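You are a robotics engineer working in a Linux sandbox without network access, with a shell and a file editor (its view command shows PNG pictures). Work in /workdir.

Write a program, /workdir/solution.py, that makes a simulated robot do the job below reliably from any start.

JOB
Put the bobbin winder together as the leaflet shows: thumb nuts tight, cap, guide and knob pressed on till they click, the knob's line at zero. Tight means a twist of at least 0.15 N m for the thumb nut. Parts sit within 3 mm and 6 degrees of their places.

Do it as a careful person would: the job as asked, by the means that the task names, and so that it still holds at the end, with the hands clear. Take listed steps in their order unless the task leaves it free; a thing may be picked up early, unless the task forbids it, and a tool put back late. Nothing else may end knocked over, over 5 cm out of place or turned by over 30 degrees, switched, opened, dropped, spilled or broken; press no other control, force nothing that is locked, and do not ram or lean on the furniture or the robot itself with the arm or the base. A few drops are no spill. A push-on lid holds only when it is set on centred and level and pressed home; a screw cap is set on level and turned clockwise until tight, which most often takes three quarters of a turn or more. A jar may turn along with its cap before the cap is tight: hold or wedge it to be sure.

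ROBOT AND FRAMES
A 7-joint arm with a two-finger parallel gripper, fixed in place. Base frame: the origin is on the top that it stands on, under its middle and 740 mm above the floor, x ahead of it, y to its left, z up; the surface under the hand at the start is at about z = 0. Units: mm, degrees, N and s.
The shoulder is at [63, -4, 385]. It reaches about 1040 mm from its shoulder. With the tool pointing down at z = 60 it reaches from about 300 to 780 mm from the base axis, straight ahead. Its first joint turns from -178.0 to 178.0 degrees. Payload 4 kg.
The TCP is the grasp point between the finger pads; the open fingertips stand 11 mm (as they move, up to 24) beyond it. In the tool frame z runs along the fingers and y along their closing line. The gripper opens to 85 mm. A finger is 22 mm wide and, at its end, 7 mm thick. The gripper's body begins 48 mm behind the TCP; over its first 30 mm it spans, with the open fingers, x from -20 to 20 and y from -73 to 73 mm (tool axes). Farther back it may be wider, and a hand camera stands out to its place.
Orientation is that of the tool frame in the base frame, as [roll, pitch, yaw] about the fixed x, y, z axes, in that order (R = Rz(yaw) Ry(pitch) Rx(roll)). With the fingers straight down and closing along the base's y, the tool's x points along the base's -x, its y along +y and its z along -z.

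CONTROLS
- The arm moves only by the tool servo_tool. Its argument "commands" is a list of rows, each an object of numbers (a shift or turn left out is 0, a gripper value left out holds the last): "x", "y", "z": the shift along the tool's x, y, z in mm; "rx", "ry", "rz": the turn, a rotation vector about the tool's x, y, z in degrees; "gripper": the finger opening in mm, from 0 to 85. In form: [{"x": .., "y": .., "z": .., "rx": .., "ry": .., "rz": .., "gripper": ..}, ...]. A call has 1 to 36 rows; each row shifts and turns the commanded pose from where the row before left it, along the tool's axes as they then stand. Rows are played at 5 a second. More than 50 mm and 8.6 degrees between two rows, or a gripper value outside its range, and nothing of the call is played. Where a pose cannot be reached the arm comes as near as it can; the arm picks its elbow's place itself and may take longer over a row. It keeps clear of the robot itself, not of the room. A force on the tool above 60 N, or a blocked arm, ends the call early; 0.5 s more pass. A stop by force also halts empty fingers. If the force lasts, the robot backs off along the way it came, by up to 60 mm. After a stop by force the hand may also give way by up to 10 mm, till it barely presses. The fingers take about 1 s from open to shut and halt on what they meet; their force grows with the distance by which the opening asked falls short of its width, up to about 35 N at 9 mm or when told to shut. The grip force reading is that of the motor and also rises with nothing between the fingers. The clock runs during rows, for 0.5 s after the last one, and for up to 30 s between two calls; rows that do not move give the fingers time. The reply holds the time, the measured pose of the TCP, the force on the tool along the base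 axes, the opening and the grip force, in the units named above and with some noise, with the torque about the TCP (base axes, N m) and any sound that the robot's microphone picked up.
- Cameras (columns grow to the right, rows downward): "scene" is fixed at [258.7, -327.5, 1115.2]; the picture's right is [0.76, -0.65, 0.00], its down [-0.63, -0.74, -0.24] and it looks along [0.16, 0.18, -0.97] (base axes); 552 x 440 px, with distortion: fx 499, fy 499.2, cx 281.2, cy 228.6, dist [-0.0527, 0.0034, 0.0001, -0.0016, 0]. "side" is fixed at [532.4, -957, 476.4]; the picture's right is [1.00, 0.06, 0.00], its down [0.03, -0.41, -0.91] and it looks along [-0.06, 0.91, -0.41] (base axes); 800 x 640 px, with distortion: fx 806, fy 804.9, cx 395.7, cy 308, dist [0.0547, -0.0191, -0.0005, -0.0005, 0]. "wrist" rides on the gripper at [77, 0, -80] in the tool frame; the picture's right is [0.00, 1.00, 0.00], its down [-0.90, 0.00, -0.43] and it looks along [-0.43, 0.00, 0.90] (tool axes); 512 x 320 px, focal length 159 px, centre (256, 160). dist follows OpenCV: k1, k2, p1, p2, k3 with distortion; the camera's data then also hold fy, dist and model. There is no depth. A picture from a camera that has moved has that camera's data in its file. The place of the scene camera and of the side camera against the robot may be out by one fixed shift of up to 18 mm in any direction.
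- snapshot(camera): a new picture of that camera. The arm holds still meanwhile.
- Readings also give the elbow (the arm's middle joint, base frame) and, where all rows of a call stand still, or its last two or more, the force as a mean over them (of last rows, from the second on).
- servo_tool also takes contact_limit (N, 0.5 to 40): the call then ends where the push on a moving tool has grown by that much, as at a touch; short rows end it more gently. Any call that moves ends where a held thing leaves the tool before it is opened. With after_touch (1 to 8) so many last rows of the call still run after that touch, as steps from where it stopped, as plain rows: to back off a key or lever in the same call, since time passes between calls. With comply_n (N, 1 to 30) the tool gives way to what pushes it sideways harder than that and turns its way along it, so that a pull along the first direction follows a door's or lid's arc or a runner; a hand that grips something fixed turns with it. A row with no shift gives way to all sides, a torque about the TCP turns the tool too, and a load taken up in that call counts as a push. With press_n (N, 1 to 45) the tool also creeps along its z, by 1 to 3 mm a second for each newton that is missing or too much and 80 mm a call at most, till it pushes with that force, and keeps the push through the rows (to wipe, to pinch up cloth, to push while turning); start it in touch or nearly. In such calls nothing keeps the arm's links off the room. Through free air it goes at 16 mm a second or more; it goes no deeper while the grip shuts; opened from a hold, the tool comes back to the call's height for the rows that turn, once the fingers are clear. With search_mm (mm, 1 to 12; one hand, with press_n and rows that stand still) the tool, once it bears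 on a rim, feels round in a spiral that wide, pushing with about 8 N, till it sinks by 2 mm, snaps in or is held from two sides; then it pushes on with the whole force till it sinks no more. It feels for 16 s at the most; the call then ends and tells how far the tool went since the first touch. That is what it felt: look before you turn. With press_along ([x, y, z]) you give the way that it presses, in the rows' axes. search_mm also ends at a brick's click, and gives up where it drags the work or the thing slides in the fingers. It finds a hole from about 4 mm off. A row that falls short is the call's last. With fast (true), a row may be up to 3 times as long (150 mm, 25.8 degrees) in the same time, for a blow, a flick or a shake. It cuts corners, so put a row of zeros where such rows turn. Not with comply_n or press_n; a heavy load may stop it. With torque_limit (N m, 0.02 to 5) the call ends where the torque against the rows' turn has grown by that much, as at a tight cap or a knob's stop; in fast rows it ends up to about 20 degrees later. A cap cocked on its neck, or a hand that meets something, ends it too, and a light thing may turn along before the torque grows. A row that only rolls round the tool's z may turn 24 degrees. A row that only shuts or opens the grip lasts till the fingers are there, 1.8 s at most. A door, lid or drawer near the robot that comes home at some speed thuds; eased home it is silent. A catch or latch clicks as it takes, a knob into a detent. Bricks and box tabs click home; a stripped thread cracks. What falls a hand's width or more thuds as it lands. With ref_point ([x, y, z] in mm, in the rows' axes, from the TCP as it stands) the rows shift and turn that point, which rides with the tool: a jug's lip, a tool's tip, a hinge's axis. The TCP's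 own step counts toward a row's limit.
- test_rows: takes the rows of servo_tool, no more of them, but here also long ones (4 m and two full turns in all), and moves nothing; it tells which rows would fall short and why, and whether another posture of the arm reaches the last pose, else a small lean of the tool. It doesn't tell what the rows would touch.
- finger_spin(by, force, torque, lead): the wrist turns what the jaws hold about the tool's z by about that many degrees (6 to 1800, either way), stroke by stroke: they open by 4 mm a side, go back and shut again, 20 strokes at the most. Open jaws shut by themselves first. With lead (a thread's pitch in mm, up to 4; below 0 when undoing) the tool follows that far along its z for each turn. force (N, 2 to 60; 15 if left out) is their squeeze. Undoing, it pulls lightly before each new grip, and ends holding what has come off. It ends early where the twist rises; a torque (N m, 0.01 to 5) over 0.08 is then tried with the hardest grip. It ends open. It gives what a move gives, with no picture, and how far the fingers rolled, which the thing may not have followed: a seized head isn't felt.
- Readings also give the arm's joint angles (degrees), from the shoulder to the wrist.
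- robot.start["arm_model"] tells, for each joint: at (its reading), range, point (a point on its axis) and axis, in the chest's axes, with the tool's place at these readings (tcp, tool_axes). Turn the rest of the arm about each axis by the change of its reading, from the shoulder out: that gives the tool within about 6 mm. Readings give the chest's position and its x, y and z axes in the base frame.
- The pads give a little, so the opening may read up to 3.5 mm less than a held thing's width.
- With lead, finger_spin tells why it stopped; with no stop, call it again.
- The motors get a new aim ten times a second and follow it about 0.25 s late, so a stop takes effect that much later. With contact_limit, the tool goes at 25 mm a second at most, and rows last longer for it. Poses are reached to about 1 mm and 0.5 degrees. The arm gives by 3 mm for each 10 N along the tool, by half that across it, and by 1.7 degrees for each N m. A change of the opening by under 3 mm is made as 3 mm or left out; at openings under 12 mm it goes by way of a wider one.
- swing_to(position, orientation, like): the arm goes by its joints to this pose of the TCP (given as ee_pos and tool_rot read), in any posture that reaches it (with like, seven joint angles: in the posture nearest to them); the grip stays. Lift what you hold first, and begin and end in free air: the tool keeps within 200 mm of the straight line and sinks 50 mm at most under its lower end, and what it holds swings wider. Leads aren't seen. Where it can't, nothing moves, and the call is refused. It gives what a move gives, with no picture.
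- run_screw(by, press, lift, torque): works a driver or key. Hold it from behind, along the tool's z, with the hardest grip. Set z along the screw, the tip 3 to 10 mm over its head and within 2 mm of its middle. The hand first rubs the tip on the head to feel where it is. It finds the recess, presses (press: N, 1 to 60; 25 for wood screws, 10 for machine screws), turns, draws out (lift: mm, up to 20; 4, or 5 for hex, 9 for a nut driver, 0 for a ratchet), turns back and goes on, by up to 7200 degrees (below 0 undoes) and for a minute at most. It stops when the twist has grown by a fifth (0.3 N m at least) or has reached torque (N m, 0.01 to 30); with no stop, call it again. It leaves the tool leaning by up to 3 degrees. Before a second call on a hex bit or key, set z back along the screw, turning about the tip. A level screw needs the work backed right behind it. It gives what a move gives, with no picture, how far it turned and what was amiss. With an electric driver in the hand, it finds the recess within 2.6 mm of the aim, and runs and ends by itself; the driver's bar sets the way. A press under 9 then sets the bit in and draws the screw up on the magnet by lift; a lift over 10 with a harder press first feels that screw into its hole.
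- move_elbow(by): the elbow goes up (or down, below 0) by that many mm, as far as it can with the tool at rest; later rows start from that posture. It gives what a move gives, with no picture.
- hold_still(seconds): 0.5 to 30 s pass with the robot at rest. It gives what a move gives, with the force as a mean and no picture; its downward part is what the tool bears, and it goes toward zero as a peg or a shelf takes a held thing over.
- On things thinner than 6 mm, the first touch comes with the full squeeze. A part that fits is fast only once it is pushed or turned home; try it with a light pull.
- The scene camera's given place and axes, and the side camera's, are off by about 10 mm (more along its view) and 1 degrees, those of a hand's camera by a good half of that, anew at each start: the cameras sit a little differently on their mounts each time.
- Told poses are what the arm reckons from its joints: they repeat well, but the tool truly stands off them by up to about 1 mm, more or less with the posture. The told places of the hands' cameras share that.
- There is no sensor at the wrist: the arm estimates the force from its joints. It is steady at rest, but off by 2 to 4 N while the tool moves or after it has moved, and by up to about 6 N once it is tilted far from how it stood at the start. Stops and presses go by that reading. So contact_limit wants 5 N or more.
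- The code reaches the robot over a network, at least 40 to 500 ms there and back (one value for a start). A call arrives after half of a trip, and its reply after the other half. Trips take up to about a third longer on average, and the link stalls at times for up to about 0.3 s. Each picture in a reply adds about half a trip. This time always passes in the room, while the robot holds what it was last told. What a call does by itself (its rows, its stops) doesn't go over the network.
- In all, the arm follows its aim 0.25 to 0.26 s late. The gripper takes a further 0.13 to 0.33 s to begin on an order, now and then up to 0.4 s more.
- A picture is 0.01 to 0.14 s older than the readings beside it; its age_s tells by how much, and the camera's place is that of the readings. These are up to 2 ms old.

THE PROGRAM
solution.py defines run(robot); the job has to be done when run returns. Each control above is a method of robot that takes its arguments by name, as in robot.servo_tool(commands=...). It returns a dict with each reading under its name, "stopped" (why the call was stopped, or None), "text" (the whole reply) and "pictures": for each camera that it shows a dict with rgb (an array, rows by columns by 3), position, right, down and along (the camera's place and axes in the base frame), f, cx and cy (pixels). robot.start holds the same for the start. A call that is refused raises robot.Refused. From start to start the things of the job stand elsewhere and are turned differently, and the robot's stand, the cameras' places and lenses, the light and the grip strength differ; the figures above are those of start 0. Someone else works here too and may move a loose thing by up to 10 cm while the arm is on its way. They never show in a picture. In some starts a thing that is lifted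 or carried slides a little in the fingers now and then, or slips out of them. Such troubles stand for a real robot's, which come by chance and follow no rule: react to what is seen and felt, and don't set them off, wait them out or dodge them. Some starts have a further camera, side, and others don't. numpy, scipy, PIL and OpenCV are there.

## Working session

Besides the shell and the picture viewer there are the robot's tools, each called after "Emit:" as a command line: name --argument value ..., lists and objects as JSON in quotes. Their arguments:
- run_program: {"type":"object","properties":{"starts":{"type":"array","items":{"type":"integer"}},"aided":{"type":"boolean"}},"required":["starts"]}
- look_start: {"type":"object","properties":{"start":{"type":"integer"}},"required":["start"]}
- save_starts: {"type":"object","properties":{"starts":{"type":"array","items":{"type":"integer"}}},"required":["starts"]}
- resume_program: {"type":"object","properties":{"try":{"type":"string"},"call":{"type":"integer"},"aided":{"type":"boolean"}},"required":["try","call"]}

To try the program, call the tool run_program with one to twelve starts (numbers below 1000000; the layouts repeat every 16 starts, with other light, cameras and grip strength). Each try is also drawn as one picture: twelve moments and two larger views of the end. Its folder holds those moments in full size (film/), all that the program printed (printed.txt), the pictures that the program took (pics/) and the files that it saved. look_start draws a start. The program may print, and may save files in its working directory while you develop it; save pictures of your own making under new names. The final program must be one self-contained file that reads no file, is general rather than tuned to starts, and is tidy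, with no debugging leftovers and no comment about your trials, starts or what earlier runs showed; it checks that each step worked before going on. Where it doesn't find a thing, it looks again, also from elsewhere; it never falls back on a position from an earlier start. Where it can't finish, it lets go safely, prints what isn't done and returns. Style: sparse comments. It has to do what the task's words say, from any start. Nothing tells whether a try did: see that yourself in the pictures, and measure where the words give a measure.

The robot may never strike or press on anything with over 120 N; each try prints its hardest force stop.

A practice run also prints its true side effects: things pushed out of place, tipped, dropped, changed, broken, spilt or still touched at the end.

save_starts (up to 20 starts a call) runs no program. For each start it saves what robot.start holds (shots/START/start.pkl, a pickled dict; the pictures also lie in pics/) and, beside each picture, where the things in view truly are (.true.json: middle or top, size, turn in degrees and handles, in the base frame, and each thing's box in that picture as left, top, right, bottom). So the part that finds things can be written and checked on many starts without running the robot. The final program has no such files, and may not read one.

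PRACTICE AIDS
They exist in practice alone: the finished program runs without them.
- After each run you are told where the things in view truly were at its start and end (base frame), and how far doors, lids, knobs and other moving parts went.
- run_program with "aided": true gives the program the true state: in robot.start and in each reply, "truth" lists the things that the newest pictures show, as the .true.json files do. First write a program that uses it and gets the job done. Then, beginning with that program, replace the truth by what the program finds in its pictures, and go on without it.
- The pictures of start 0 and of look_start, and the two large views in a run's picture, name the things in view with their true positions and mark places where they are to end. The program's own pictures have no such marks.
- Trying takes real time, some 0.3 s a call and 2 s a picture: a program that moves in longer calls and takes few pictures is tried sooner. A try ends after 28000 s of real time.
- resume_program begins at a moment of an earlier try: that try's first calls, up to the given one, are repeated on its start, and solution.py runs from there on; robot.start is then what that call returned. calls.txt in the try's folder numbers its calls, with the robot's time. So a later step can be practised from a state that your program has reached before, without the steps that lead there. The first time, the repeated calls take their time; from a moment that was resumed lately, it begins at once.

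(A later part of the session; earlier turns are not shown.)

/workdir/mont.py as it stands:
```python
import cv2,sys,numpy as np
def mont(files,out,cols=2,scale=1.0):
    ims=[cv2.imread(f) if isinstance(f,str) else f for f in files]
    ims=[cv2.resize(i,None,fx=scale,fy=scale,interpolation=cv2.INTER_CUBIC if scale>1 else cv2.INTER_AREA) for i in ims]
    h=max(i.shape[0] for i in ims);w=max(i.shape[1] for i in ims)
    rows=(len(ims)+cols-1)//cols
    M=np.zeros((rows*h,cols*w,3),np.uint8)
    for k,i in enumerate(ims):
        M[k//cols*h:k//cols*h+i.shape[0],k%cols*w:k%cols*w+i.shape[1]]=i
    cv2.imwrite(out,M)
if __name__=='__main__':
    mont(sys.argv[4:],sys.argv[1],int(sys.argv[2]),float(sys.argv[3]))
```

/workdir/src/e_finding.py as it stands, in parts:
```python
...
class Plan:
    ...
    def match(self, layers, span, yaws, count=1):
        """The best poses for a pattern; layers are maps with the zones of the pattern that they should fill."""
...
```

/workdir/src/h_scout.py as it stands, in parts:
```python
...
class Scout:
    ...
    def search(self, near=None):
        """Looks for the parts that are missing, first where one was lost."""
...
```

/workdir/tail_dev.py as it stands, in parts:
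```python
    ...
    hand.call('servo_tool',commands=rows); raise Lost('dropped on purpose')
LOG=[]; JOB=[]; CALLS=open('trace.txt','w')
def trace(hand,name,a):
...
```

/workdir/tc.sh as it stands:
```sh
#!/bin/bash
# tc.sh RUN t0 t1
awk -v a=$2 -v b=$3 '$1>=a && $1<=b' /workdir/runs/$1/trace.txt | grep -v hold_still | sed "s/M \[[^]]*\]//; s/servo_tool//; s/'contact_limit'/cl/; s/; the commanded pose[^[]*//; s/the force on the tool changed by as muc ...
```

```bash
cd /workdir && cat src/f_arm.py
```

```text
# ---------------------------------------------------------------- the arm

class Arm:
    """Kinematics from the robot's own model, for many postures at once."""

    def __init__(self, start):
        model = start['arm_model']
        chest = frame(start['chest position'], np.array(start['chest axes']).T)
        self.rest, self.limits = np.array(model['at'], float), np.array(model['range'], float)
        self.points = apply(chest, model['point'])
        axes = np.array(model['axis']) @ chest[:3, :3].T
        self.axes = axes / norm(axes, axis=1)[:, None]
        self.tool = chest @ frame(model['tcp'], Rotation.from_matrix(np.array(model['tool_axes']).T).as_matrix())
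        self.skew = np.cross(np.eye(3), self.axes[:, None])
        self.foot = self.points[0] * [1, 1, 0]

    def forward(self, joints):
        """Tool poses, and the points and axes of the joints."""
        angles = np.radians(joints - self.rest)[..., None, None]
        turns = np.eye(3) + np.sin(angles) * self.skew + (1 - np.cos(angles)) * (self.skew @ self.skew)
        rotation, shift = np.tile(np.eye(3), (len(joints), 1, 1)), np.zeros((len(joints), 3))
        points, axes = [], []
        for number, (point, axis) in enumerate(zip(self.points, self.axes)):
            points.append(rotation @ point + shift)
            axes.append(rotation @ axis)
            rotation = rotation @ turns[:, number]
            shift = points[-1] - rotation @ point
        poses = np.tile(np.eye(4), (len(joints), 1, 1))
        poses[:, :3, :3], poses[:, :3, 3] = rotation, shift
        return poses @ self.tool, np.stack(points, 1), np.stack(axes, 1)

    def solve(self, poses, seeds, rounds=25):
        """Joints that reach the poses with the seeds' upper-arm twist, and how far inside their range."""
        joints, free = np.array(seeds, float), [0, 1, 3, 4, 5, 6]
        todo = np.arange(len(joints))
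        for _ in range(rounds):
            now, points, axes = self.forward(joints[todo])
            twist = Rotation.from_matrix(poses[todo, :3, :3] @ now[:, :3, :3].transpose(0, 2, 1)).as_rotvec()
            error = np.hstack([(poses[todo, :3, 3] - now[:, :3, 3]) / 300, twist])
            slope = np.concatenate([np.cross(axes, now[:, None, :3, 3] - points) / 300, axes], 2)[:, free]
            step = np.linalg.solve(slope @ slope.transpose(0, 2, 1) + 3e-4 * np.eye(6), slope @ error[..., None])[..., 0]
            step *= np.minimum(1, 0.6 / (abs(step).max(1, keepdims=True) + 1e-9))
            joints[np.ix_(todo, free)] += np.degrees(step)
            todo = todo[abs(error).max(1) > 3e-3]
            if not len(todo):
                break
        joints = wrap(joints)
        spare = self.spare(joints).min(1)
        spare[todo] = -np.inf
        return joints, spare

    def spare(self, joints):
        return np.minimum(joints - self.limits[:, 0], self.limits[:, 1] - joints)

    def postures(self, poses):
        """For each pose its easiest posture and a cost, which is infinite out of reach."""
        poses, twists = np.array(poses), np.array([0, 30, -30, 60, -60])
        wrists = poses[:, :3, 3] - 310 * poses[:, :3, 2] - self.foot
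        bearing = np.degrees(np.arctan2(wrists[:, 1], wrists[:, 0]))
        seeds = np.tile([0.0, 45, 0, 95, 0, 40, 0], (len(poses), len(twists), 1))
        seeds[..., 0], seeds[..., 2] = bearing[:, None] + 0.6 * twists, twists
        seeds, goals = seeds.reshape(-1, 7), np.repeat(poses, len(twists), 0)
        off = self.forward(seeds)[0][:, :3, :3].transpose(0, 2, 1) @ goals[:, :3, :3]
        roll = np.degrees(np.arctan2(off[:, 1, 0] - off[:, 0, 1], off[:, 0, 0] + off[:, 1, 1]))
        seeds[:, 6] = roll * np.sign(self.axes[6] @ self.tool[:3, 2])
        joints, spare = self.solve(goals, seeds)
        flipped = wrap(joints * [1, 1, 1, 1, 1, -1, 1] + [0, 0, 0, 0, 180, 0, 180])
        joints = np.stack([joints, flipped], 1)
        room = self.spare(joints)
        cost = ((np.maximum(0, 1 - room / [25, 15, 25, 12, 35, 15, 40]) ** 2 * [3, 3, 3, 2, 3, 3, 3]).sum(-1)
                + np.maximum(0, 1 - abs(joints[..., 5]) / 25) + np.maximum(0, 1 - joints[..., 3] / 40) * 3
                + (abs(joints[..., 2]) / 70) ** 2 + (abs(joints[..., 4]) / 130) ** 2)
        usable = (room > [3, 3, 3, 1, 8, 3, 8]).all(-1) & np.isfinite(spare)[:, None] & (joints[..., 3] > 15)
        cost = np.where(usable, cost, np.inf).reshape(len(poses), -1)
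        best, rows = cost.argmin(1), np.arange(len(poses))
        return joints.reshape(len(poses), -1, 7)[rows, best], cost[rows, best]

    def plain_routes(self, ends):
        """Ways between two postures, direct or lifted at either end; shortest first."""
        lifted = []
        for joints, tool in zip(ends, self.forward(ends)[0]):
            out = (tool[:3, 3] - self.foot) * [1, 1, 0]
            inward = out * (420 / norm(out) - 1)
            poses = np.array([shifted(tool, rise * UP + pull * inward)
                              for rise, pull in ((70, 0), (150, 0), (150, 0.5), (250, 0.2), (250, 0.8), (380, 0.8))])
            found, spare = self.solve(poses, np.tile(joints, (len(poses), 1)))
            found = found[(spare > 2) & (abs(found - joints).max(1) < 100) & (poses[:, 2, 3] < 560)]
            lifted.append([[]] + [[q] for q in found] + [[joints - [0, lean, 0, 0, 0, 0, 0]] for lean in (15, 30)])
        routes = [[ends[0], *a, *b, ends[1]] for a in lifted[0] for b in lifted[1]]
        return sorted(routes, key=lambda route: abs(np.diff(route, axis=0))[:, :6].max(1).sum() + 10 * len(route))

    def sought_route(self, ends, is_free):
        """A way found by growing a tree of postures from either end, or None."""
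        low = np.maximum(ends.min(0) - [35, 40, 25, 35, 40, 40, 50], self.limits[:, 0] + 6)
        high = np.minimum(ends.max(0) + [35, 5, 25, 10, 40, 40, 50], self.limits[:, 1] - 6)
        trees = [[ends[0]]], [[ends[1]]]
        for number in range(300):
            own, other = trees[number % 2], trees[1 - number % 2]
            aim = CHANCE.uniform(low, high)
            branch = min(own, key=lambda branch: stride(branch[-1], aim))
            bud = branch[-1] + (aim - branch[-1]) * min(1, CHANCE.uniform(40, 300) / stride(branch[-1], aim))
            if is_free(branch[-1], bud):
                own.append(branch + [bud])
                facing = min(other, key=lambda branch: stride(branch[-1], bud))
                if is_free(bud, facing[-1]):
                    route = (own[-1] + facing[::-1])[::-1 if number % 2 else 1]
                    for i in reversed(range(1, len(route) - 1)):
                        if is_free(route[i - 1], route[i + 1]):
                            del route[i]
                    return route
        return None


def box_distances(points, boxes, most=45):
    """How far each box is from the nearest point, up to most; points are given as three rows."""
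    low, high = boxes[:, ::2].astype(np.float32), boxes[:, 1::2].astype(np.float32)
    near = ((points > low.min(0)[:, None] - most) & (points < high.max(0)[:, None] + most)).all(0)
    squares = 0
    for row, a, b in zip(points[:, near], low.T[..., None], high.T[..., None]):
        squares = squares + (row - np.clip(row, a, b)) ** 2
    return np.sqrt(squares.min(1, initial=most ** 2))


class Space:
    """What the hand and the arm have to keep clear of: things, a floor, and a fence round the bench."""
    MARGINS = np.array([1.5] * 4 + [4] * 4 + [6, 6, 8, 8, 8, 10])

    def __init__(self, arm, things, fence, floor=0.0):
        self.arm, self.floor = arm, floor
        self.normals, self.offsets = sides_of(fence)
        points = np.vstack([apply(pose, shape.skin()) for shape, pose in things])
        self.points = np.ascontiguousarray(points.T, np.float32)
        self.tall = points[(points[:, 2] > 90) & (norm((points - arm.foot)[:, :2], axis=1) > 60)][::2]

    def seen_from(self, pose):
        back = inv(pose).astype(np.float32)
        return back[:3, :3] @ self.points + back[:3, 3:]

    def room(self, tool, gap, load=None):
        """Distance to spare round the hand; load is a held shape with its pose in the tool's frame."""
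        boxes = hand_boxes(gap)
        # The very tips are meant to come close to whatever bears a part.
        boxes[:4, 5] -= [6, 6, 3, 3]
        ways = np.vstack([-UP, np.c_[self.normals, np.zeros(len(self.normals))]])
        turned_ways = (ways @ tool[:3, :3])[:, None]
        extents = np.maximum(boxes[:, ::2] * turned_ways, boxes[:, 1::2] * turned_ways).sum(-1)
        planes = (np.r_[-self.floor, self.offsets - 10] - ways @ tool[:3, 3])[:, None] - extents
        room = (np.minimum(box_distances(self.seen_from(tool), boxes), planes.min(0)) - self.MARGINS).min()
        if load is not None:
            shape, pose = load
            bounds = np.stack([shape.corners.min(0), shape.corners.max(0)], 1).reshape(1, 6)
            lowest = apply(tool @ pose, shape.corners)[:, 2].min()
            room = min(room, box_distances(self.seen_from(tool @ pose), bounds)[0] - 2, lowest - 2)
        return room

    def arm_room(self, tool, joint_points):
        chain = [*joint_points[[1, 3, 5]], apply(tool, [0, 0, -190])]
        room = np.inf
        for a, b, radius in zip(chain, chain[1:], (60, 60, 55)):
            share = np.clip((self.tall - a) @ (b - a) / ((b - a) @ (b - a)), 0, 1)
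            nearest = norm(self.tall - a - share[:, None] * (b - a), axis=1).min()
            room = min(room, min(nearest, b[2], (self.offsets - self.normals @ b[:2]).min()) - radius)
        return room

    def room_along(self, poses, gap, least=0.0):
        room, way = np.inf, [poses[0]]
        for pose in poses[1:]:
            way += between(way[-1], pose, 16, 8)
        for tool in sorted(way, key=lambda tool: tool[2, 3]):
            room = min(room, self.room(tool, gap))
            if room < least:
                break
        return room

    def clearances(self, joints, gap, load):
        """Yields the number and the room of each posture, the lowest tool first."""
        tools, points, _ = self.arm.forward(joints)
        for i in np.argsort(tools[:, 2, 3]):
            yield i, min(self.room(tools[i], gap, load), self.arm_room(tools[i], points[i]))

    def routes(self, ends, gap, load, berths):
        """Yields free ways between two postures, with a wide berth first; it narrows toward the ends."""
        marks = np.array([[0, 0, 0, 1], [90, 0, -100, 1]]).T
        places = self.arm.forward(ends)[0] @ marks
        tight = [min(room, 0) for _, room in sorted(self.clearances(ends, gap, load))]

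        def is_free(*route):
            joints = np.vstack([np.linspace(a, b, int(stride(a, b) / 8) + 2) for a, b in zip(route, route[1:])])
            gone = norm((self.arm.forward(joints)[0] @ marks)[:, None] - places, axis=2).max(-1)
            least = np.minimum((tight + 0.25 * gone).min(1) - 3, berth)
            return all(room >= least[i] for i, room in self.clearances(joints, gap, load))

        plain = self.arm.plain_routes(ends)
        for berth in berths:
            yield from (route for route in plain if is_free(*route))
            if berth < 20:
                yield from filter(None, (self.arm.sought_route(ends, is_free) for _ in range(2)))


def stride(a, b):
    """A measure of how far the arm sweeps between two postures."""
    return abs(b - a) @ [4, 4, 3, 3, 2, 2, 1]


def between(start, end, step, angle, least=1):
    """Poses on the straight way from start to end."""
    shift, twist = end[:3, 3] - start[:3, 3], turn_of(end[:3, :3] @ start[:3, :3].T)
    count = max(int(max(norm(shift) / step, norm(twist) / angle)) + 1, least)
    return [nudged(start, np.r_[shift, twist] * i / count) for i in range(1, count + 1)]


def rows_through(poses):
    steps = [inv(a) @ b for a, b in zip(poses, poses[1:])]
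    return [dict(zip(('x', 'y', 'z', 'rx', 'ry', 'rz'), map(float, np.r_[s[:3, 3], turn_of(s)]))) for s in steps]


class Hand:
    """The robot's controls, with its latest readings."""

    def __init__(self, robot):
        self.robot, self.arm = robot, Arm(robot.start)
        self.holding, self.clicked = None, False
        self.note(robot.start)
        picture = robot.start['pictures']['wrist']
        self.aim, self.camera, self.mount = self.tool, inv(self.tool) @ camera_pose(picture), np.eye(4)
        self.wood = wood_tint(tint_of(picture['rgb']))
        self.view = View(picture, self.camera, self.mount, self.tool, self.gap, self.wood)

    def note(self, reply):
        self.reply = reply
        self.tool = frame(reply['ee_pos'], Rotation.from_euler('xyz', reply['tool_rot'], degrees=True).as_matrix())
        self.joints, self.gap = np.array(reply['joint angles'], float), reply['finger_gap']
        self.clicked |= bool(re.search(r'heard:.*(snap|click)', reply['text']))

    def call(self, name, aim=None, **arguments):
        """Runs a control and returns why it stopped early, or None; aim is the pose that it asks for."""
        self.note(getattr(self.robot, name)(**arguments))
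        trace(self, name, arguments)  #DBG
        stopped = self.reply['stopped']
        # The arm lands with some scatter, which is not to be carried into the next rows.
        near = aim is not None and not stopped and apart(aim, self.tool)[0] < 1.5
        self.aim = between(aim, self.tool, np.inf, np.inf, 2)[0] if near else self.tool
        if self.holding and self.holding.has_gone(stopped):
            self.holding = None
            raise Lost('the part slipped out of the fingers')
        return stopped

    def wait(self, seconds=0.5):
        self.call('hold_still', self.aim, seconds=seconds)

    def look(self):
        self.wait()
        reply = self.robot.snapshot(camera='wrist')
        self.view = View(reply['pictures']['wrist'], self.camera, self.mount, self.tool, self.gap, self.wood)
        keep(self, reply)  #DBG
        return self.view

    def footprint(self):
        """Points round the ground that the arm now covers."""
        joints = self.arm.forward(self.joints[None])[1][0]
        return np.vstack([circle(85, 0, point)[:, :2] for point in joints[[1, 3, 5]]]
                         + [circle(40, 0, apply(self.tool, point))[:, :2]
                            for point in itertools.product((-50, 90), (-65, 65), (0,))])

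    def grip(self, opening):
        self.holding = None
        self.call('servo_tool', self.aim, commands=[{'gripper': float(opening)}])

    def glide(self, *poses, step=25.0, **limits):
        """Moves on straight lines through the poses; returns why it stopped early, or None."""
        path = [self.aim]
        for pose in poses:
            path += between(path[-1], pose, step, 6)
        for first in range(0, len(path) - 1, 36):
            leg = path[first:first + 37]
            stopped = self.call('servo_tool', leg[-1], commands=rows_through(leg), **limits)
            if stopped:
                return stopped
        return None

    def press_down(self, force, seconds, **search):
        self.call('servo_tool', commands=[{}] * int(5 * seconds), press_n=force,
                  press_along=(-self.tool[2, :3]).tolist(), **search)

    def swing(self, joints, pose=None, splits=2):
        """Goes to a posture; a swing that is refused is tried in halves."""
        maybe_drop(self, joints)  #DBG
        pose = self.arm.forward(joints[None])[0][0] if pose is None else pose
        angles = Rotation.from_matrix(pose[:3, :3]).as_euler('xyz', degrees=True)
        try:
            stopped = self.call('swing_to', pose, position=pose[:3, 3].tolist(), orientation=angles.tolist(),
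                                like=joints.tolist())
        except self.robot.Refused:
            print('   refused', self.joints.round(), joints.round(), splits)  #DBG
            if not splits or abs(joints - self.joints).max() < 20:
                raise
            self.swing((self.joints + joints) / 2, None, splits - 1)
            return self.swing(joints, pose, splits - 1)
        if stopped:
            raise Trouble(f'the arm was stopped on its way: {stopped}')

    def travel(self, pose, joints, space, load=None, berths=(28, 14, 4)):
        """Swings to the pose by a free route."""
        for refusals in range(3):
            routes = space.routes(np.array([self.joints, joints]), self.gap, load, berths)
            route = next(itertools.islice(routes, refusals, None), None)
            if route is None:
                break
            try:
                for stop in route[1:]:
                    legs = int(abs(stop - self.joints)[:6].max() / 60) + 1
                    for leg in np.linspace(self.joints, stop, legs + 1)[1:]:
                        self.swing(leg, pose if np.allclose(leg, joints) else None)
                return
            except self.robot.Refused:
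                continue
        raise NoWay('no free way there')
```

```bash
cd /workdir && cat src/d_vision.py; sed -n '/^def blobs/,$p' src/e_finding.py
```

```text
# ---------------------------------------------------------------- pictures

def camera_pose(picture):
    axes = np.stack([picture['right'], picture['down'], picture['along']], 1)
    return frame(picture['position'], Rotation.from_matrix(axes).as_matrix())


def sample(image, pixels, border=cv2.BORDER_REPLICATE):
    flat = pixels.reshape(-1, 2).astype(np.float32)
    width = 1024
    grid = np.resize(flat, (len(flat) // width + 1, width, 2))
    values = cv2.remap(image, grid, None, cv2.INTER_LINEAR, borderMode=border)
    return values.reshape(-1, *image.shape[2:])[:len(flat)].reshape(pixels.shape[:-1] + image.shape[2:])


def tint_of(rgb):
    """Red and blue against green, which light and shade leave nearly alone."""
    logs = np.log(cv2.GaussianBlur(np.asarray(rgb)[..., :3].astype(np.float32), (0, 0), 0.8) + 8)
    return np.stack([logs[..., 0] - logs[..., 1], logs[..., 2] - logs[..., 1]], -1)


class View:
    """A picture from the hand's camera; tints are taken against that of the bench."""

    def __init__(self, picture, camera, mount, tool, gap, wood):
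        self.told = tool @ camera
        self.pose = self.told @ mount
        self.tool, self.gap = tool, gap
        self.focal, self.centre = picture['f'], np.array([picture['cx'], picture['cy']]) - 0.5
        self.rgb = np.asarray(picture['rgb'])[..., :3].astype(np.float32)
        self.size = np.array(self.rgb.shape[1::-1])
        self.smooth = cv2.GaussianBlur(self.rgb, (0, 0), 0.5)
        self.tint, self.light = tint_of(self.rgb) - np.float32(wood), self.smooth.mean(-1)
        deeper, across = self.tint @ np.float32([0.45, -0.89]), self.tint @ np.float32([0.89, 0.45])
        self.wood = np.hypot(np.where(deeper > 0, deeper / 0.19, deeper / 0.11), across / 0.095) < 1
        self.colours = {}
        self.hand = Shape([piece for bounds in hand_boxes(gap)[:10] for piece in box(*bounds)])
        self.covered = cv2.dilate(self.mask([(self.hand, tool)]), np.ones((5, 5))) > 0

    def mask(self, things):
        image = np.zeros(self.light.shape, np.uint8)
        for shape, pose in things:
            for piece in shape.pieces:
                corners = self.project(apply(pose, np.vstack([piece.low, piece.high])))
                cv2.fillConvexPoly(image, cv2.convexHull((corners * 8).round().astype(np.int32)), 1, shift=3)
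        return image

    def coloured(self, name):
        if not self.colours:
            red, blue, wood = self.tint[..., 0], self.tint[..., 1], self.wood.astype(np.float32)
            usual = np.median(self.light[self.wood]) if self.wood.any() else self.light.mean()
            near, weight = (cv2.blur(image, (41, 41)) for image in (self.light * wood, wood))
            light = self.light * (weight + 0.01) / (near + 0.01 * usual)
            plain = (blue > 0.13) & (blue < 0.45) & (red > -0.3) & (red < 0.1)
            self.colours = {'red': (red > 0.27) & (blue > -0.12), 'green': (red < -0.27) & (blue < 0.33),
                            'blue': (blue > 0.45) & (red < -0.12), 'purple': (blue > 0.42) & (red > -0.08),
                            'yellow': (blue < -0.27) | ((light > 1.3) & (blue < 0.1) & ~self.wood),
                            'black': plain & (light < 0.62), 'grey': plain & (light > 0.45),
                            'white': plain & (light > 0.85), 'plain': plain, 'glare': self.light > 232}
        return self.colours[name]

    def share(self, mask, points):
        return sample(mask.astype(np.float32), self.project(points)).mean()

    def moved(self, tool):
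        """The same camera with the hand elsewhere, to tell what it would show."""
        view = copy.copy(self)
        view.pose, view.tool = tool @ inv(self.tool) @ self.pose, tool
        return view

    def cutout(self):
        """The same view with no edges but those of the bare bench."""
        view = copy.copy(self)
        view.smooth = cv2.GaussianBlur(self.wood.astype(np.float32), (0, 0), 1)[..., None] * np.float32([60, 60])
        return view

    @property
    def eye(self):
        return self.pose[:3, 3]

    def project(self, points):
        local = (points - self.eye) @ self.pose[:3, :3]
        return local[..., :2] / np.maximum(local[..., 2:], 1.0) * self.focal + self.centre

    def on_level(self, pixels, z):
        """Where the rays through these pixels meet the level z."""
        flat = (np.asarray(pixels, float) - self.centre) / self.focal
        rays = np.concatenate([flat, np.ones_like(flat[..., :1])], -1) @ self.pose[:3, :3].T
        return self.eye + rays * (z - self.eye[2]) / np.minimum(rays[..., 2:], -1e-3)

    def grain(self, point):
        """The size of a pixel at this point."""
        return max((point - self.eye) @ self.pose[:3, 2], 1.0) / self.focal

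    def shows(self, points, others=(), border=3, shrink=-1.5):
        pixels = self.project(points)
        seen = ((pixels > border) & (pixels < self.size - 1 - border)).all(-1)
        columns, rows = pixels[seen].round().astype(int).T
        hand = [(self.hand, self.tool)] if self.covered[rows, columns].any() else []
        for shape, pose in [*hand, *others]:
            back, index = inv(pose), np.nonzero(seen)[0]
            if len(index):
                seen[index] = ~shape.hides(apply(back, self.eye), apply(back, points[index]), shrink)
        return seen


class Outline:
    """The visible edges of a shape in one view."""

    def __init__(self, view, shape, pose, others=(), step=1.5):
        self.view = view
        eye = apply(inv(pose), view.eye)
        points, tangents, outer = shape.contour(eye, step * view.grain(apply(pose, shape.middle)))
        clear = ~shape.hides(eye, points, 0.12)
        points, tangents, outer = points[clear], tangents[clear], outer[clear]
        seen = view.shows(apply(pose, points), others)
        self.share = seen.mean() if len(seen) else 0.0
        self.points, self.outer = points[seen], outer[seen]
        run = self.pixels(pose, tangents[seen] * 0.1) - self.pixels(pose)
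        self.normals = run[:, ::-1] * [1, -1] / np.maximum(norm(run, axis=1), 1e-9)[:, None]

    def pixels(self, pose, offset=0.0):
        return self.view.project(apply(pose, self.points + offset))

    def gradient(self, pixels, normals, half):
        """The slope of the picture across these points, and its brightness there."""
        a, b = (sample(self.view.smooth, pixels + s * normals) for s in (half, -half))
        return norm(a - b, axis=-1) / (2 * half), norm(a + b, axis=-1) / 2 + 40

    def strength(self, poses, half):
        """For each pose, how well edges in the picture back each point up, summed."""
        points = np.einsum('kij,nj->kni', poses[:, :3, :3], self.points) + poses[:, None, :3, 3]
        value = np.divide(*self.gradient(self.view.project(points), self.normals, half))
        return (value / (value + 0.054 / half)).sum(1)

    def find(self, pose, reach):
        """The nearest strong edge across each point: its pixel and a weight, 0 where there is none."""
        offsets = np.arange(-reach - 0.5, reach + 0.51, 0.25)
        base = self.pixels(pose)
        normals = self.normals[:, None]
        value, brightness = self.gradient(base[:, None] + offsets[:, None] * normals, normals, 0.6)
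        middle, contrast = value[:, 2:-2], (value / brightness)[:, 2:-2]
        peaks = (middle >= value[:, 1:-3]) & (middle >= value[:, 3:-1]) & (contrast > 0.025)
        liked = peaks * contrast * np.exp(-(offsets[2:-2] / reach) ** 2)
        rows, best = np.arange(len(base)), liked.argmax(1) + 2
        left, top, right = (value[rows, best + k] for k in (-2, 0, 2))
        fine = np.clip(0.25 * (right - left) / np.maximum(2 * top - left - right, 1e-6), -0.3, 0.3)
        found = (peaks * contrast)[rows, best - 2]
        return base + (offsets[best] + fine)[:, None] * self.normals, found / (found + 0.06)

    def misses(self, pose, targets):
        return ((self.pixels(pose) - targets) * self.normals).sum(1)


def agreement(weights, misses):
    """The share of the edges that were found where they should be."""
    return np.mean(np.minimum(weights / 0.5, 1) * np.exp(-(misses / 0.7) ** 2)) if len(weights) else 0.0


def outer_agreement(view, shape, pose):
    line = Outline(view, shape, pose)
    if not line.outer.any():
        return 0.0
    targets, weights = line.find(pose, 1)
    return agreement(weights[line.outer], line.misses(pose, targets)[line.outer])


def outlines(views, shape, pose, others=(), step=1.5):
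    found = [Outline(view, shape, pose, others, step) for view in views]
    return [outline for outline in found if len(outline.points) >= 4]


def best_shift(views, shape, pose, shifts, others=(), step=2.5, half=0.9):
    """The shift that lays the shape's edges best on those of the pictures, and its score."""
    lines = outlines(views, shape, pose, others, step)
    if not lines:
        return pose, 0.0
    poses = np.repeat(pose[None], len(shifts), 0)
    poses[:, :3, 3] += shifts
    score = sum(line.strength(poses, half) for line in lines) / sum(len(line.points) for line in lines)
    return poses[score.argmax()], score.max()


def level_grid(reach, step):
    ticks = np.arange(-(reach // step), reach // step + 1) * step
    return np.array([(x, y, 0) for x in ticks for y in ticks if np.hypot(x, y) <= reach + 1e-6])


def refine(views, shape, pose, slack, others=(), reaches=(2.5, 1.5, 1, 1), axes=np.eye(3), step=1.5,
           pivot=(0, 0, 0)):
    """Fits the pose to the pictures' edges; slack is the leeway of its six freedoms along axes.

    Returns the pose and its agreement with the edges.
    """
    basis = np.kron(np.eye(2), axes) * np.asarray(slack, float)
    start, back = pose @ frame(pivot), inv(frame(pivot))
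    state, quality, lines = np.zeros(6), 0.0, []
    for number, reach in enumerate(reaches):
        if number < 2:
            lines = outlines(views, shape, pose, others, step)
        if not lines:
            break
        targets, weights = zip(*(line.find(pose, reach) for line in lines))
        weight = np.concatenate(weights)

        def misses(values):
            moved = nudged(start, basis @ values) @ back
            return np.concatenate([line.misses(moved, t) for line, t in zip(lines, targets)])

        miss = misses(state)
        slope = np.stack([(misses(state + d) - miss) / 0.01 if s else 0 * miss
                          for d, s in zip(np.eye(6) * 0.01, slack)], 1)
        change = np.zeros(6)
        for _ in range(4):
            w = 2 * weight / (1 + ((miss + slope @ change) / (0.35 * reach)) ** 2)
            change = -np.linalg.solve(slope.T @ (w[:, None] * slope) + np.eye(6), slope.T @ (w * miss) + state)
        state = state + change
        pose = nudged(start, basis @ state) @ back
        quality = agreement(weight, miss + slope @ change)
    return pose, quality


def track(views, shape, pose, others, least):
    """Fits a big thing that stands on the bench, seeking ever wider if it has moved; None if that fails."""
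    middle = frame(shape.middle)
    grain = views[0].grain(apply(pose, shape.middle))
    for reach, spacing, swing in ((0, 1, 0), (16, 2, 3), (120, 5, 30)):
        guesses = [best_shift(views, shape, pose @ middle @ frame(yaw=yaw) @ inv(middle), level_grid(reach, spacing),
                              others, 2 + spacing, max(0.6 * spacing / grain, 0.9)) for yaw in range(-swing, swing + 1, 3)]
        found = max(guesses, key=lambda guess: guess[1])[0]
        if reach:
            found = refine(views, shape, found, (4, 4, 0, 0, 0, 2), others, (4, 3, 2), step=3, pivot=shape.middle)[0]
        found, quality = refine(views, shape, found, (1.5, 1.5, 0.6, 0, 0, 0.5), others, step=2, pivot=shape.middle)
        print('   track', len(shape.pieces), reach, round(quality, 2), (found - pose)[:3, 3].round(1), turn_of(inv(pose) @ found)[2].round(2))  #DBG
        if quality > least:
            return found
    return None
def blobs(view, known, bench):
    """Colours, middles and sizes of the patches on the bench that no known thing explains."""
    free = ~grown(view.mask(known), 2) & ~view.covered
    for colour in ('purple', 'red', 'green', 'blue', 'yellow', 'plain'):
        mask = (view.coloured(colour) & free).astype(np.uint8)
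        mask = cv2.morphologyEx(cv2.morphologyEx(mask, cv2.MORPH_CLOSE, np.ones((2, 2))), cv2.MORPH_OPEN, np.ones((3, 3)))
        free &= ~grown(mask, 2)
        _, _, stats, middles = cv2.connectedComponentsWithStats(mask)
        for (*corner, width, height, area), middle in zip(stats[1:], middles[1:]):
            point = view.on_level(middle, 8)
            area = area * view.grain(point) ** 2 * (view.pose[:3, 2] @ (point - view.eye)) / norm(point - view.eye)
            whole = min(corner) > 0 and (np.add(corner, [width, height]) < view.size).all()
            if whole and inside(bench, point) > 8 and norm(point - view.eye) < 2.2 * view.eye[2] and 60 < area < 7000:
                yield colour, middle, area


def best_views(views, points, others, count=3):
    """The closest views that show most of the points."""
    chosen = []
    for view in sorted(views, key=lambda view: norm(points[0] - view.eye)):
        if len(chosen) == count or chosen and norm(points[0] - view.eye) > 1.5 * norm(points[0] - chosen[0].eye):
            break
        if view.shows(points, others, shrink=0).mean() > 0.7:
            chosen.append(view)
    return chosen


def colour_match(view, kind, pose):
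    """From 0 to 1: whether the part's colour fills its outline and ends there."""
    family, core = view.coloured('plain' if kind.colour in PLAIN else kind.colour), apply(pose, kind.core)
    if core[:, 2].min() > DECK - 8:
        return min(1.0, 0.15 + view.share(family | view.coloured('glare'), core) / 0.6)
    body = view.mask([(kind.shape, pose)])
    rim = grown(body, 3) & ~grown(body, 1) & ~view.covered
    fill = view.share(view.coloured(kind.colour) | view.coloured('glare'), core)
    if kind.colour == 'black':
        # Sheen turns black to grey.
        fill = max(fill, 0.35 * view.share(family, core))
    alike = abs(np.log((view.light + 10) / (np.median(sample(view.light, view.project(core))) + 10))) < 0.35
    spill = (family & alike)[rim].mean() if rim.any() else 1.0
    return min(1.0, 0.15 + fill / 0.6) * (1 - spill) ** 2


def hole_match(view, kind, pose):
    """For a part with a blind hole: 1 unless a dark middle shows at the wrong end, or none at the right one."""
    eye = apply(inv(pose), view.eye)
    end = np.clip(eye[2], 0, kind.height)
    if not kind.blind or abs(eye[2] - end) < 0.35 * norm(eye) or view.grain(pose[:3, 3]) > 1.5:
        return 1.0
    middle, rim = (sample(view.light, view.project(apply(pose, circle(radius, end)))) for radius in (1, 0.35 * kind.width))
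    return 1.0 if (middle.min() < 0.55 * np.median(rim)) == (end == 0) else 0.6


def judge(views, kind, pose, others, slack=(2, 2, 0.5, 0, 0, 8)):
    """Fits a resting part to the views; returns a score from 0 to 1 and the pose."""
    round_and_upright = not kind.period and abs(pose[2, 2]) > 0.99
    slack = (*slack[:5], 0 if round_and_upright else slack[5])
    pose, quality = refine(views, kind.shape, pose, slack, others, (2, 1.5, 1, 1), pivot=kind.centre)
    return quality * np.mean([colour_match(view, kind, pose) * hole_match(view, kind, pose) for view in views]), pose


def guesses_near(views, kind, stance, spot, reach, others=()):
    """For each turn of a part that rests so near the spot, its likeliest pose and a rough score."""
    period = (180 if kind.flips and kind.period < 360 else 360) if stance == 'lying' else kind.period
    shifts = level_grid(reach, max(0.9 * views[0].grain(spot), 1.2))
    poses = [kind.resting(turn([0, 0, yaw]) @ kind.stances[stance], spot)
             for yaw in np.arange(0, max(period, 1), 8 if kind.shape.radius > 50 else 15)]
    return [best_shift(views, kind.shape, pose, shifts, others) for pose in poses]


def best_of(guesses, count, views, kind, others):
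    fits = [judge(views, kind, pose, others) for pose, _ in sorted(guesses, key=lambda guess: -guess[1])[:count]]
    return max(fits, key=lambda fit: fit[0], default=(0.0, None))


def identify(view, views, kinds, colour, pixel, area, others):
    """The kinds that a patch could be, each with its best score and pose."""
    views = best_views(views, view.on_level(pixel, 10) + np.vstack([level_grid(10, 10), 15 * UP]), others) or [view]
    options = {}
    for kind in kinds:
        if kind.colour != colour and not (colour == 'plain' and kind.colour in PLAIN):
            continue
        for stance, rotation in kind.stances.items():
            spot = view.on_level(pixel, apply(kind.resting(rotation), kind.centre)[2]) * [1, 1, 0]
            if fits_patch(view, kind, kind.resting(rotation, spot), area):
                guesses = guesses_near(views[:2], kind, stance, spot, 7)
                score, pose = best_of(guesses, 3 if stance == kind.usual else 1, views, kind, others)
                score *= 1 if stance == kind.usual else 0.85
                if score > options.get(kind, (0.1,))[0]:
                    options[kind] = score, pose
    return options


def seek(views, kind, spots, reach, others):
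    """The best score and pose for a part that rests in any stance near one of the spots, clear of other things."""
    fits = []
    for stance in kind.stances:
        guesses = [guess for spot in spots for guess in guesses_near(views, kind, stance, spot, reach, others)]
        free = (guess for guess in sorted(guesses, key=lambda guess: -guess[1])
                if not any(overlap((kind.shape, guess[0]), other) for other in others))
        fits.append(best_of(itertools.islice(free, 3 + len(spots) // 4), 99, views, kind, others))
    print('   seek', kind.name, {s: (round(float(f[0]), 2), f[1] is not None and apply(f[1], kind.centre).round().tolist()) for s, f in zip(kind.stances, fits)})  #DBG
    return max(fits, key=lambda fit: fit[0])


def seek_leaning(views, kind, spot, reach, others):
    """The best score and pose for a part that rests against something."""
    step, shifts = 7 if kind.shape.radius > 50 else 15, level_grid(reach, 2)
    poses = [kind.resting(turn([0, 0, yaw]) @ turn([lean, 0, 0]), spot)
             for lean in range(step, 90 if kind.flips else 180, step) for yaw in range(0, 360, step)]
    guesses = sorted((best_shift(views, kind.shape, pose, shifts, others, 4, 1.3) for pose in poses), key=lambda guess: -guess[1])
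    fits = [judge(views, kind, pose, others, (2, 2, 3, 6, 6, 6)) for pose, _ in guesses[:8]]
    print('   leaning', [(round(float(f[0]), 2), int(lean_of(f[1]))) for f in fits[:4]])  #DBG
    return max(fits, key=lambda fit: fit[0])


def overlap(one, other):
    """Whether either of two placed shapes reaches into the other."""
    if norm(np.subtract(*(apply(pose, shape.middle) for shape, pose in (one, other)))) > one[0].radius + other[0].radius:
        return False
    for (shape, pose), (guest, place) in ((one, other), (other, one)):
        points = apply(inv(pose) @ place, guest.skin())
        points = points[norm(points - shape.middle, axis=1) < shape.radius]
        if any((points @ piece.normals.T < piece.offsets - 1.2).all(1).any() for piece in shape.pieces):
            return True
    return False


def fits_patch(view, kind, pose, area):
    """Whether the part, so placed, is about the size and the shade of the patch."""
    core = apply(pose, kind.core)
    ray = core.mean(0) - view.eye
    size = cv2.contourArea(cv2.convexHull(view.project(core).astype(np.float32))) / 0.75 ** 2
    size *= view.grain(core.mean(0)) ** 2 * (view.pose[:3, 2] @ ray) / norm(ray)
    return 0.25 < area / size < (9 if kind.name == 'bobbin' else 3)
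```

```bash
cd /workdir && cat > sl.py <<'EOF'
"""sl.py RUNGLOB: real slips"""
import sys,re,glob
for g in sys.argv[1:]:
  for f in sorted(glob.glob(f'/workdir/runs/{g}/log.txt')):
    L=open(f).read().splitlines(); T=open(f.replace('log.txt','trace.txt')).read().splitlines(); out=[]; name=None
    for l in L:
        m=re.match(r'([a-z]+) t ([\d.]+) (\w+)',l)
        if m: name=m[1]; t0=float(m[2]); on=m[3]
        m=re.match(r'\s+TROUBLE ([\d.]+) the part (slipped|is no longer)',l)
        if m:
            i=next(i for i,t in enumerate(T) if t.startswith(m[1]+' '))
            z=lambda s: float(re.search(r'\} \[[-\d.]+, [-\d.]+, ([-\d.]+)\]',s)[1])
            out.append(f"{name}+{float(m[1])-t0:.0f}s {T[i].split()[1][:5]} z{z(T[i-1]):.0f}>{z(T[i]):.0f}")
    print(f.split('/')[-2],sum('SLID' in l for l in L),out)
EOF
python sl.py '016*' '021*' '022*'
```

```text
016_start0 0 []
016_start1 2 ['pad+36s servo z138>127']
016_start10 0 []
016_start11 0 []
016_start12 0 ['nut+41s swing z258>261']
016_start13 1 ['pad+36s servo z136>132', 'cone+21s servo z77>153']
016_start14 0 []
016_start2 0 ['pad+18s servo z23>29']
016_start4 4 ['nut+23s servo z33>92']
016_start5 0 []
016_start6 0 ['pad+38s servo z137>134']
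016_start7 1 ['disc+30s swing z197>146', 'disc+36s swing z159>173', 'disc+45s swing z151>132']
021_start10 1 ['knob+48s swing z95>58', 'bar+53s swing z105>141']
021_start12 1 ['washer+20s servo z80>82', 'washer+23s servo z80>83', 'washer+23s servo z80>82', 'washer+23s servo z80>83', 'washer+23s servo z80>83', 'washer+20s servo z80>82', 'pad+37s servo z138>128']
021_start3 0 ['lever+23s swing z101>233', 'cone+20s servo z77>154']
021_start5 1 ['spring+23s swing z107>145', 'knob+26s swing z100>93', 'mast+21s servo z31>84']
021_start7 0 []
021_start8 2 ['nut+19s servo z33>108', 'bar+30s swing z181>204', 'bar+29s swing z111>181']
022_start0 2 ['pad+37s hold_ z164>164']
022_start1 0 []
022_start2 2 []
022_start4 3 ['holder+16s servo z49>119', 'cone+24s swing z152>259', 'cone+22s servo z48>122']
022_start6 0 ['disc+21s servo z38>41', 'disc+22s servo z38>41', 'disc+18s servo z40>41', 'disc+42s swing z228>166']
022_start9 1 []
```

```bash
cd /workdir && cat show.py off.py; ./tc.sh 022_start0 3200 3236 200; python show.py 022_start0 3205 3236 1 3
```

```text
"""python show.py RUN t0 t1 [scale] [cols] [crop]: montage of wrist pictures of a run between two times"""
import sys,pickle,glob,numpy as np,cv2
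run=glob.glob(f'/workdir/runs/{sys.argv[1]}')[0]; LOG,state=pickle.load(open(run+'/views.pkl','rb'))
t0,t1=float(sys.argv[2]),float(sys.argv[3]); sc=float(sys.argv[4]) if len(sys.argv)>4 else 1; cols=int(sys.argv[5]) if len(sys.argv)>5 else 3
crop=int(sys.argv[6]) if len(sys.argv)>6 else 0
ims=[]
for e in LOG:
    if t0<=e['time']<=t1:
        im=np.asarray(e['picture']['rgb'])[...,2::-1].copy()
        if crop: im=im[max(0,195-crop):195+crop,256-crop:256+crop]
        im=cv2.resize(im,None,fx=sc,fy=sc,interpolation=cv2.INTER_CUBIC)
        cv2.putText(im,f"{e['time']:.0f} g{e['gap']:.0f}",(3,14),0,.5,(0,255,255),1); ims.append(im)
while len(ims)%cols: ims.append(ims[0]*0)
cv2.imwrite('/workdir/v/show.png',np.vstack([np.hstack(ims[i:i+cols]) for i in range(0,len(ims),cols)])); print(len(ims))
"""offline job from a checkpoint"""
from dev import *
exec(open('/workdir/tail_dev.py').read().replace("open('trace.txt','w')","None"))
def job_at(run,t=None):
    folder=glob.glob(f'/workdir/runs/{run}')[0]
    if t is None: s=pickle.load(open(folder+'/views.pkl','rb'))[1]
    else: s=pickle.load(open(min(glob.glob(folder+'/state_*.pkl'),key=lambda f:abs(float(f[-11:-4])-t)),'rb'))
    class R: start=s['start']
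    job=Job(R); h,b=job.hand,job.bench; h.mount=s['mount']; h.joints=s['joints']; h.tool=h.aim=s['tool']
    fill(job,s); return job
3206.9  1 {} [616.2, 4.5, 143.8] F [-0.4, 1.9, 1.0]  gap 31.3 0.0  
3209.1 swing_to 0 {} [600.1, -61.0, 107.3] F [-0.7, 2.2, 1.0]  gap 31.3 0.0  [-8, 52, -2, 86, 2, 43, 33]
3214.1  16 {cl: 8} [600.3, -59.7, 49.1] F [0.2, 2.1, 2.3]  gap 31.3 0.1 row 15: FORCE; the commanded po [] 
3214.9  1 {} [600.3, -59.7, 49.2] F [0.0, 2.3, 2.0]  gap 31.3 0.2  
3216.3  4 {} [599.4, -59.4, 106.6] F [-0.4, 1.4, 2.2]  gap 31.3 0.1  
3218.7  1 {} [599.5, -59.2, 106.4] F [0.0, 1.7, 2.2]  gap 31.3 0.2  
3228.2 swing_to 0 {} [592.8, -63.7, 177.2] F [-0.2, 0.9, 1.0]  gap 31.3 0.1  [-8, 42, 2, 90, -6, 44, -139]
3229.5 swing_to 0 {} [593.2, -63.7, 106.9] F [0.9, 2.0, 1.5]  gap 31.3 0.0  [-8, 49, 2, 92, -7, 35, -138]
3235.1  16 {cl: 8} [598.3, -60.1, 48.9] F [-0.5, 0.5, 2.2]  gap 31.3 0.2 row 16: FORCE; the commanded po [] 
3235.9  1 {} [598.3, -60.1, 48.9] F [-0.6, 0.3, 2.1]  gap 31.3 0.5  
3
```

View /workdir/v/show.png

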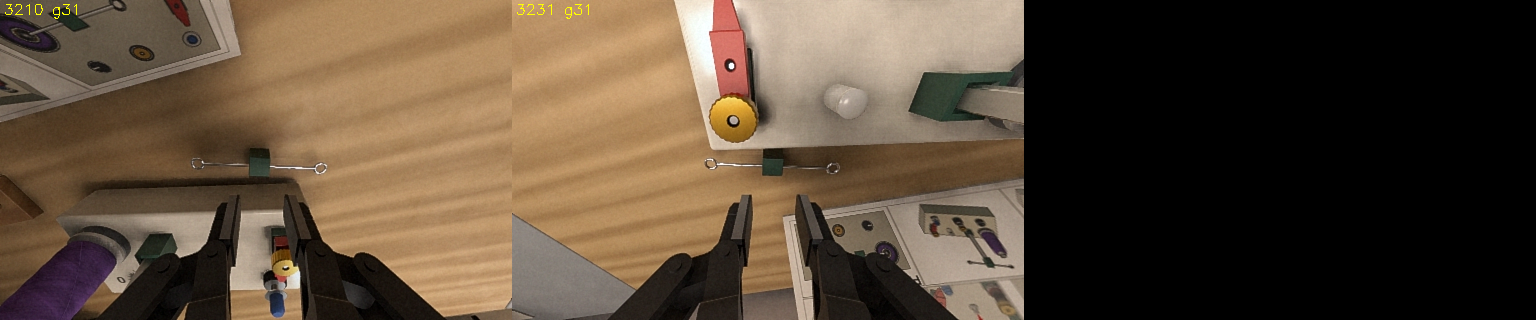

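```bash
cd /workdir && cat dev.py && grep -n "DROP bobbin" -A12 runs/022_start4/log.txt | cut -c1-150 && python show.py 022_start4 1895 1960 0.75 4
```

```text
import glob,pickle
import numpy as np, cv2
np.set_printoptions(precision=2,suppress=True,linewidth=200)
def source(): return '\n\n'.join(open(f).read() for f in sorted(glob.glob('/workdir/src/*.py')))
exec(compile(source(),'lib','exec'))
from mont import mont
def draw(view,items,scale=3,crop=None,others=()):
    im=cv2.resize(view.rgb[...,::-1].astype(np.uint8),None,fx=scale,fy=scale,interpolation=cv2.INTER_CUBIC)
    for shape,pose in items:
        o=Outline(view,shape,pose,others,1.5)
        if not len(o.points): continue
        t,w=o.find(pose,1); m=abs(o.misses(pose,t))
        for u,ww,mm in zip((o.pixels(pose)+.5)*scale-.5,w,m):
            cv2.circle(im,(int(u[0]*16),int(u[1]*16)),12,(0,255,0) if ww>0 and mm<.6 else (0,0,255),-1,cv2.LINE_AA,4)
    if crop is not None:
        u=view.project(np.array(crop[0],float)); h=crop[1]
        im=cv2.getRectSubPix(im,(2*h*scale,2*h*scale),tuple(float(a) for a in (np.round(u)*scale)))
    return im
def fit_dims(make,p0,data,sig=None,reaches=(3,2,1.5,1,1,1),verbose=True):
    """make(params, k)-> (shape,pose) for data item k=(view,others)"""
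    names=list(p0); x=np.array([p0[n] for n in names],float); x0=x.copy()
    for reach in reaches:
        A=[];B=[];Wt=[]
        for k,(v,oth) in enumerate(data):
            sh,pose=make(dict(zip(names,x)),k); o=Outline(v,sh,pose,oth,1.5)
            if len(o.points)<4: continue
            t,w=o.find(pose,reach); r=o.misses(pose,t); eye=apply(inv(pose),v.eye)
            def segs(s): return [(p.low,p.high) for p in s.pieces],s.marks
            # express each point by its nearest model segment
            def allsegs(s):
                a=[];b=[]
                for p in s.pieces:
                    a+=[p.high,p.low,p.low]; b+=[np.roll(p.high,-1,0),p.high,np.roll(p.low,-1,0)]
                for m in s.marks: a.append(m); b.append(np.roll(m,-1,0))
                return np.vstack(a),np.vstack(b)
            a,b=allsegs(sh); d=b-a; s=np.clip(((o.points[:,None]-a)*d).sum(-1)/np.maximum((d*d).sum(-1),1e-9),0,1)
            i=norm(a+s[...,None]*d-o.points[:,None],axis=-1).argmin(1); s=s[np.arange(len(i)),i][:,None]
            J=[]
            for j in range(len(x)):
                y=x.copy(); y[j]+=.05; s2,p2=make(dict(zip(names,y)),k); a,b=allsegs(s2)
                J.append((((v.project(apply(p2,a[i]*(1-s)+b[i]*s))-t)*o.normals).sum(1)-r)/.05)
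            A.append(np.array(J).T);B.append(r);Wt.append(w)
        A=np.vstack(A);B=np.concatenate(B);Wt=np.concatenate(Wt); dx=np.zeros(len(x))
        for _ in range(5):
            w=Wt/(1+((B+A@dx)/(.3*reach))**2); H=A.T@(w[:,None]*A)+np.eye(len(x))*.05
            dx=-np.linalg.solve(H,A.T@(w*B)+.05*(x-x0))
        x+=dx
    sd=np.sqrt(np.diag(inv(H)))*.3
    if verbose: print(' '.join(f'{n}={a:.2f}({s:.2f})' for n,a,s in zip(names,x,sd)),'| q %.2f med %.2f'%(np.mean((Wt>0)&(abs(B)<.6)),np.median(abs(B[Wt>0]))))
    return dict(zip(names,x))
156:   DROP bobbin from [ 528. -155.  140.]
157-   TROUBLE 1907.2 dropped on purpose
158-   on pin 0.17 [-0.1  0.2 -1.6] | 0.23 [-0.2  0.   8.3] 1.0 False 
159-   seek bobbin {'upright': (0.15, [395.0, 26.0, 60.0]), 'lying': (0.27, [341.0, -86.0, 67.0])}
160-   seek bobbin {'upright': (0.07, [385.0, 145.0, 18.0]), 'lying': (0.11, [385.0, 156.0, 25.0])}
161-   on pin 0.18 [-0.1 -0.2 -1.5] | 0.17 [ 0.5 -0.2  6.6] 8.0 False 
162-   seek bobbin {'upright': (0.22, [343.0, -81.0, 60.0]), 'lying': (0.31, [343.0, -84.0, 67.0])}
163-   seek bobbin {'upright': (0.05, [386.0, 145.0, 18.0]), 'lying': (0.05, [380.0, 145.0, 25.0])}
164-   on pin 0.25 [-0.   0.2 -1.8] | 0.25 [-0.1  0.2  0.6] 11.0 False 
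165-   seek bobbin {'upright': (0.23, [345.0, -80.0, 60.0]), 'lying': (0.26, [339.0, -82.0, 67.0])}
166-   seek bobbin {'upright': (0.05, [385.0, 145.0, 18.0]), 'lying': (0.05, [293.0, 288.0, 25.0])}
167-   on pin 0.15 [ 0.1  0.  -0.9] | 0.16 [0.4 0.2 3.6] 11.0 False 
168-   seek bobbin {'upright': (0.23, [343.0, -82.0, 60.0]), 'lying': (0.31, [343.0, -84.0, 67.0])}
12
```

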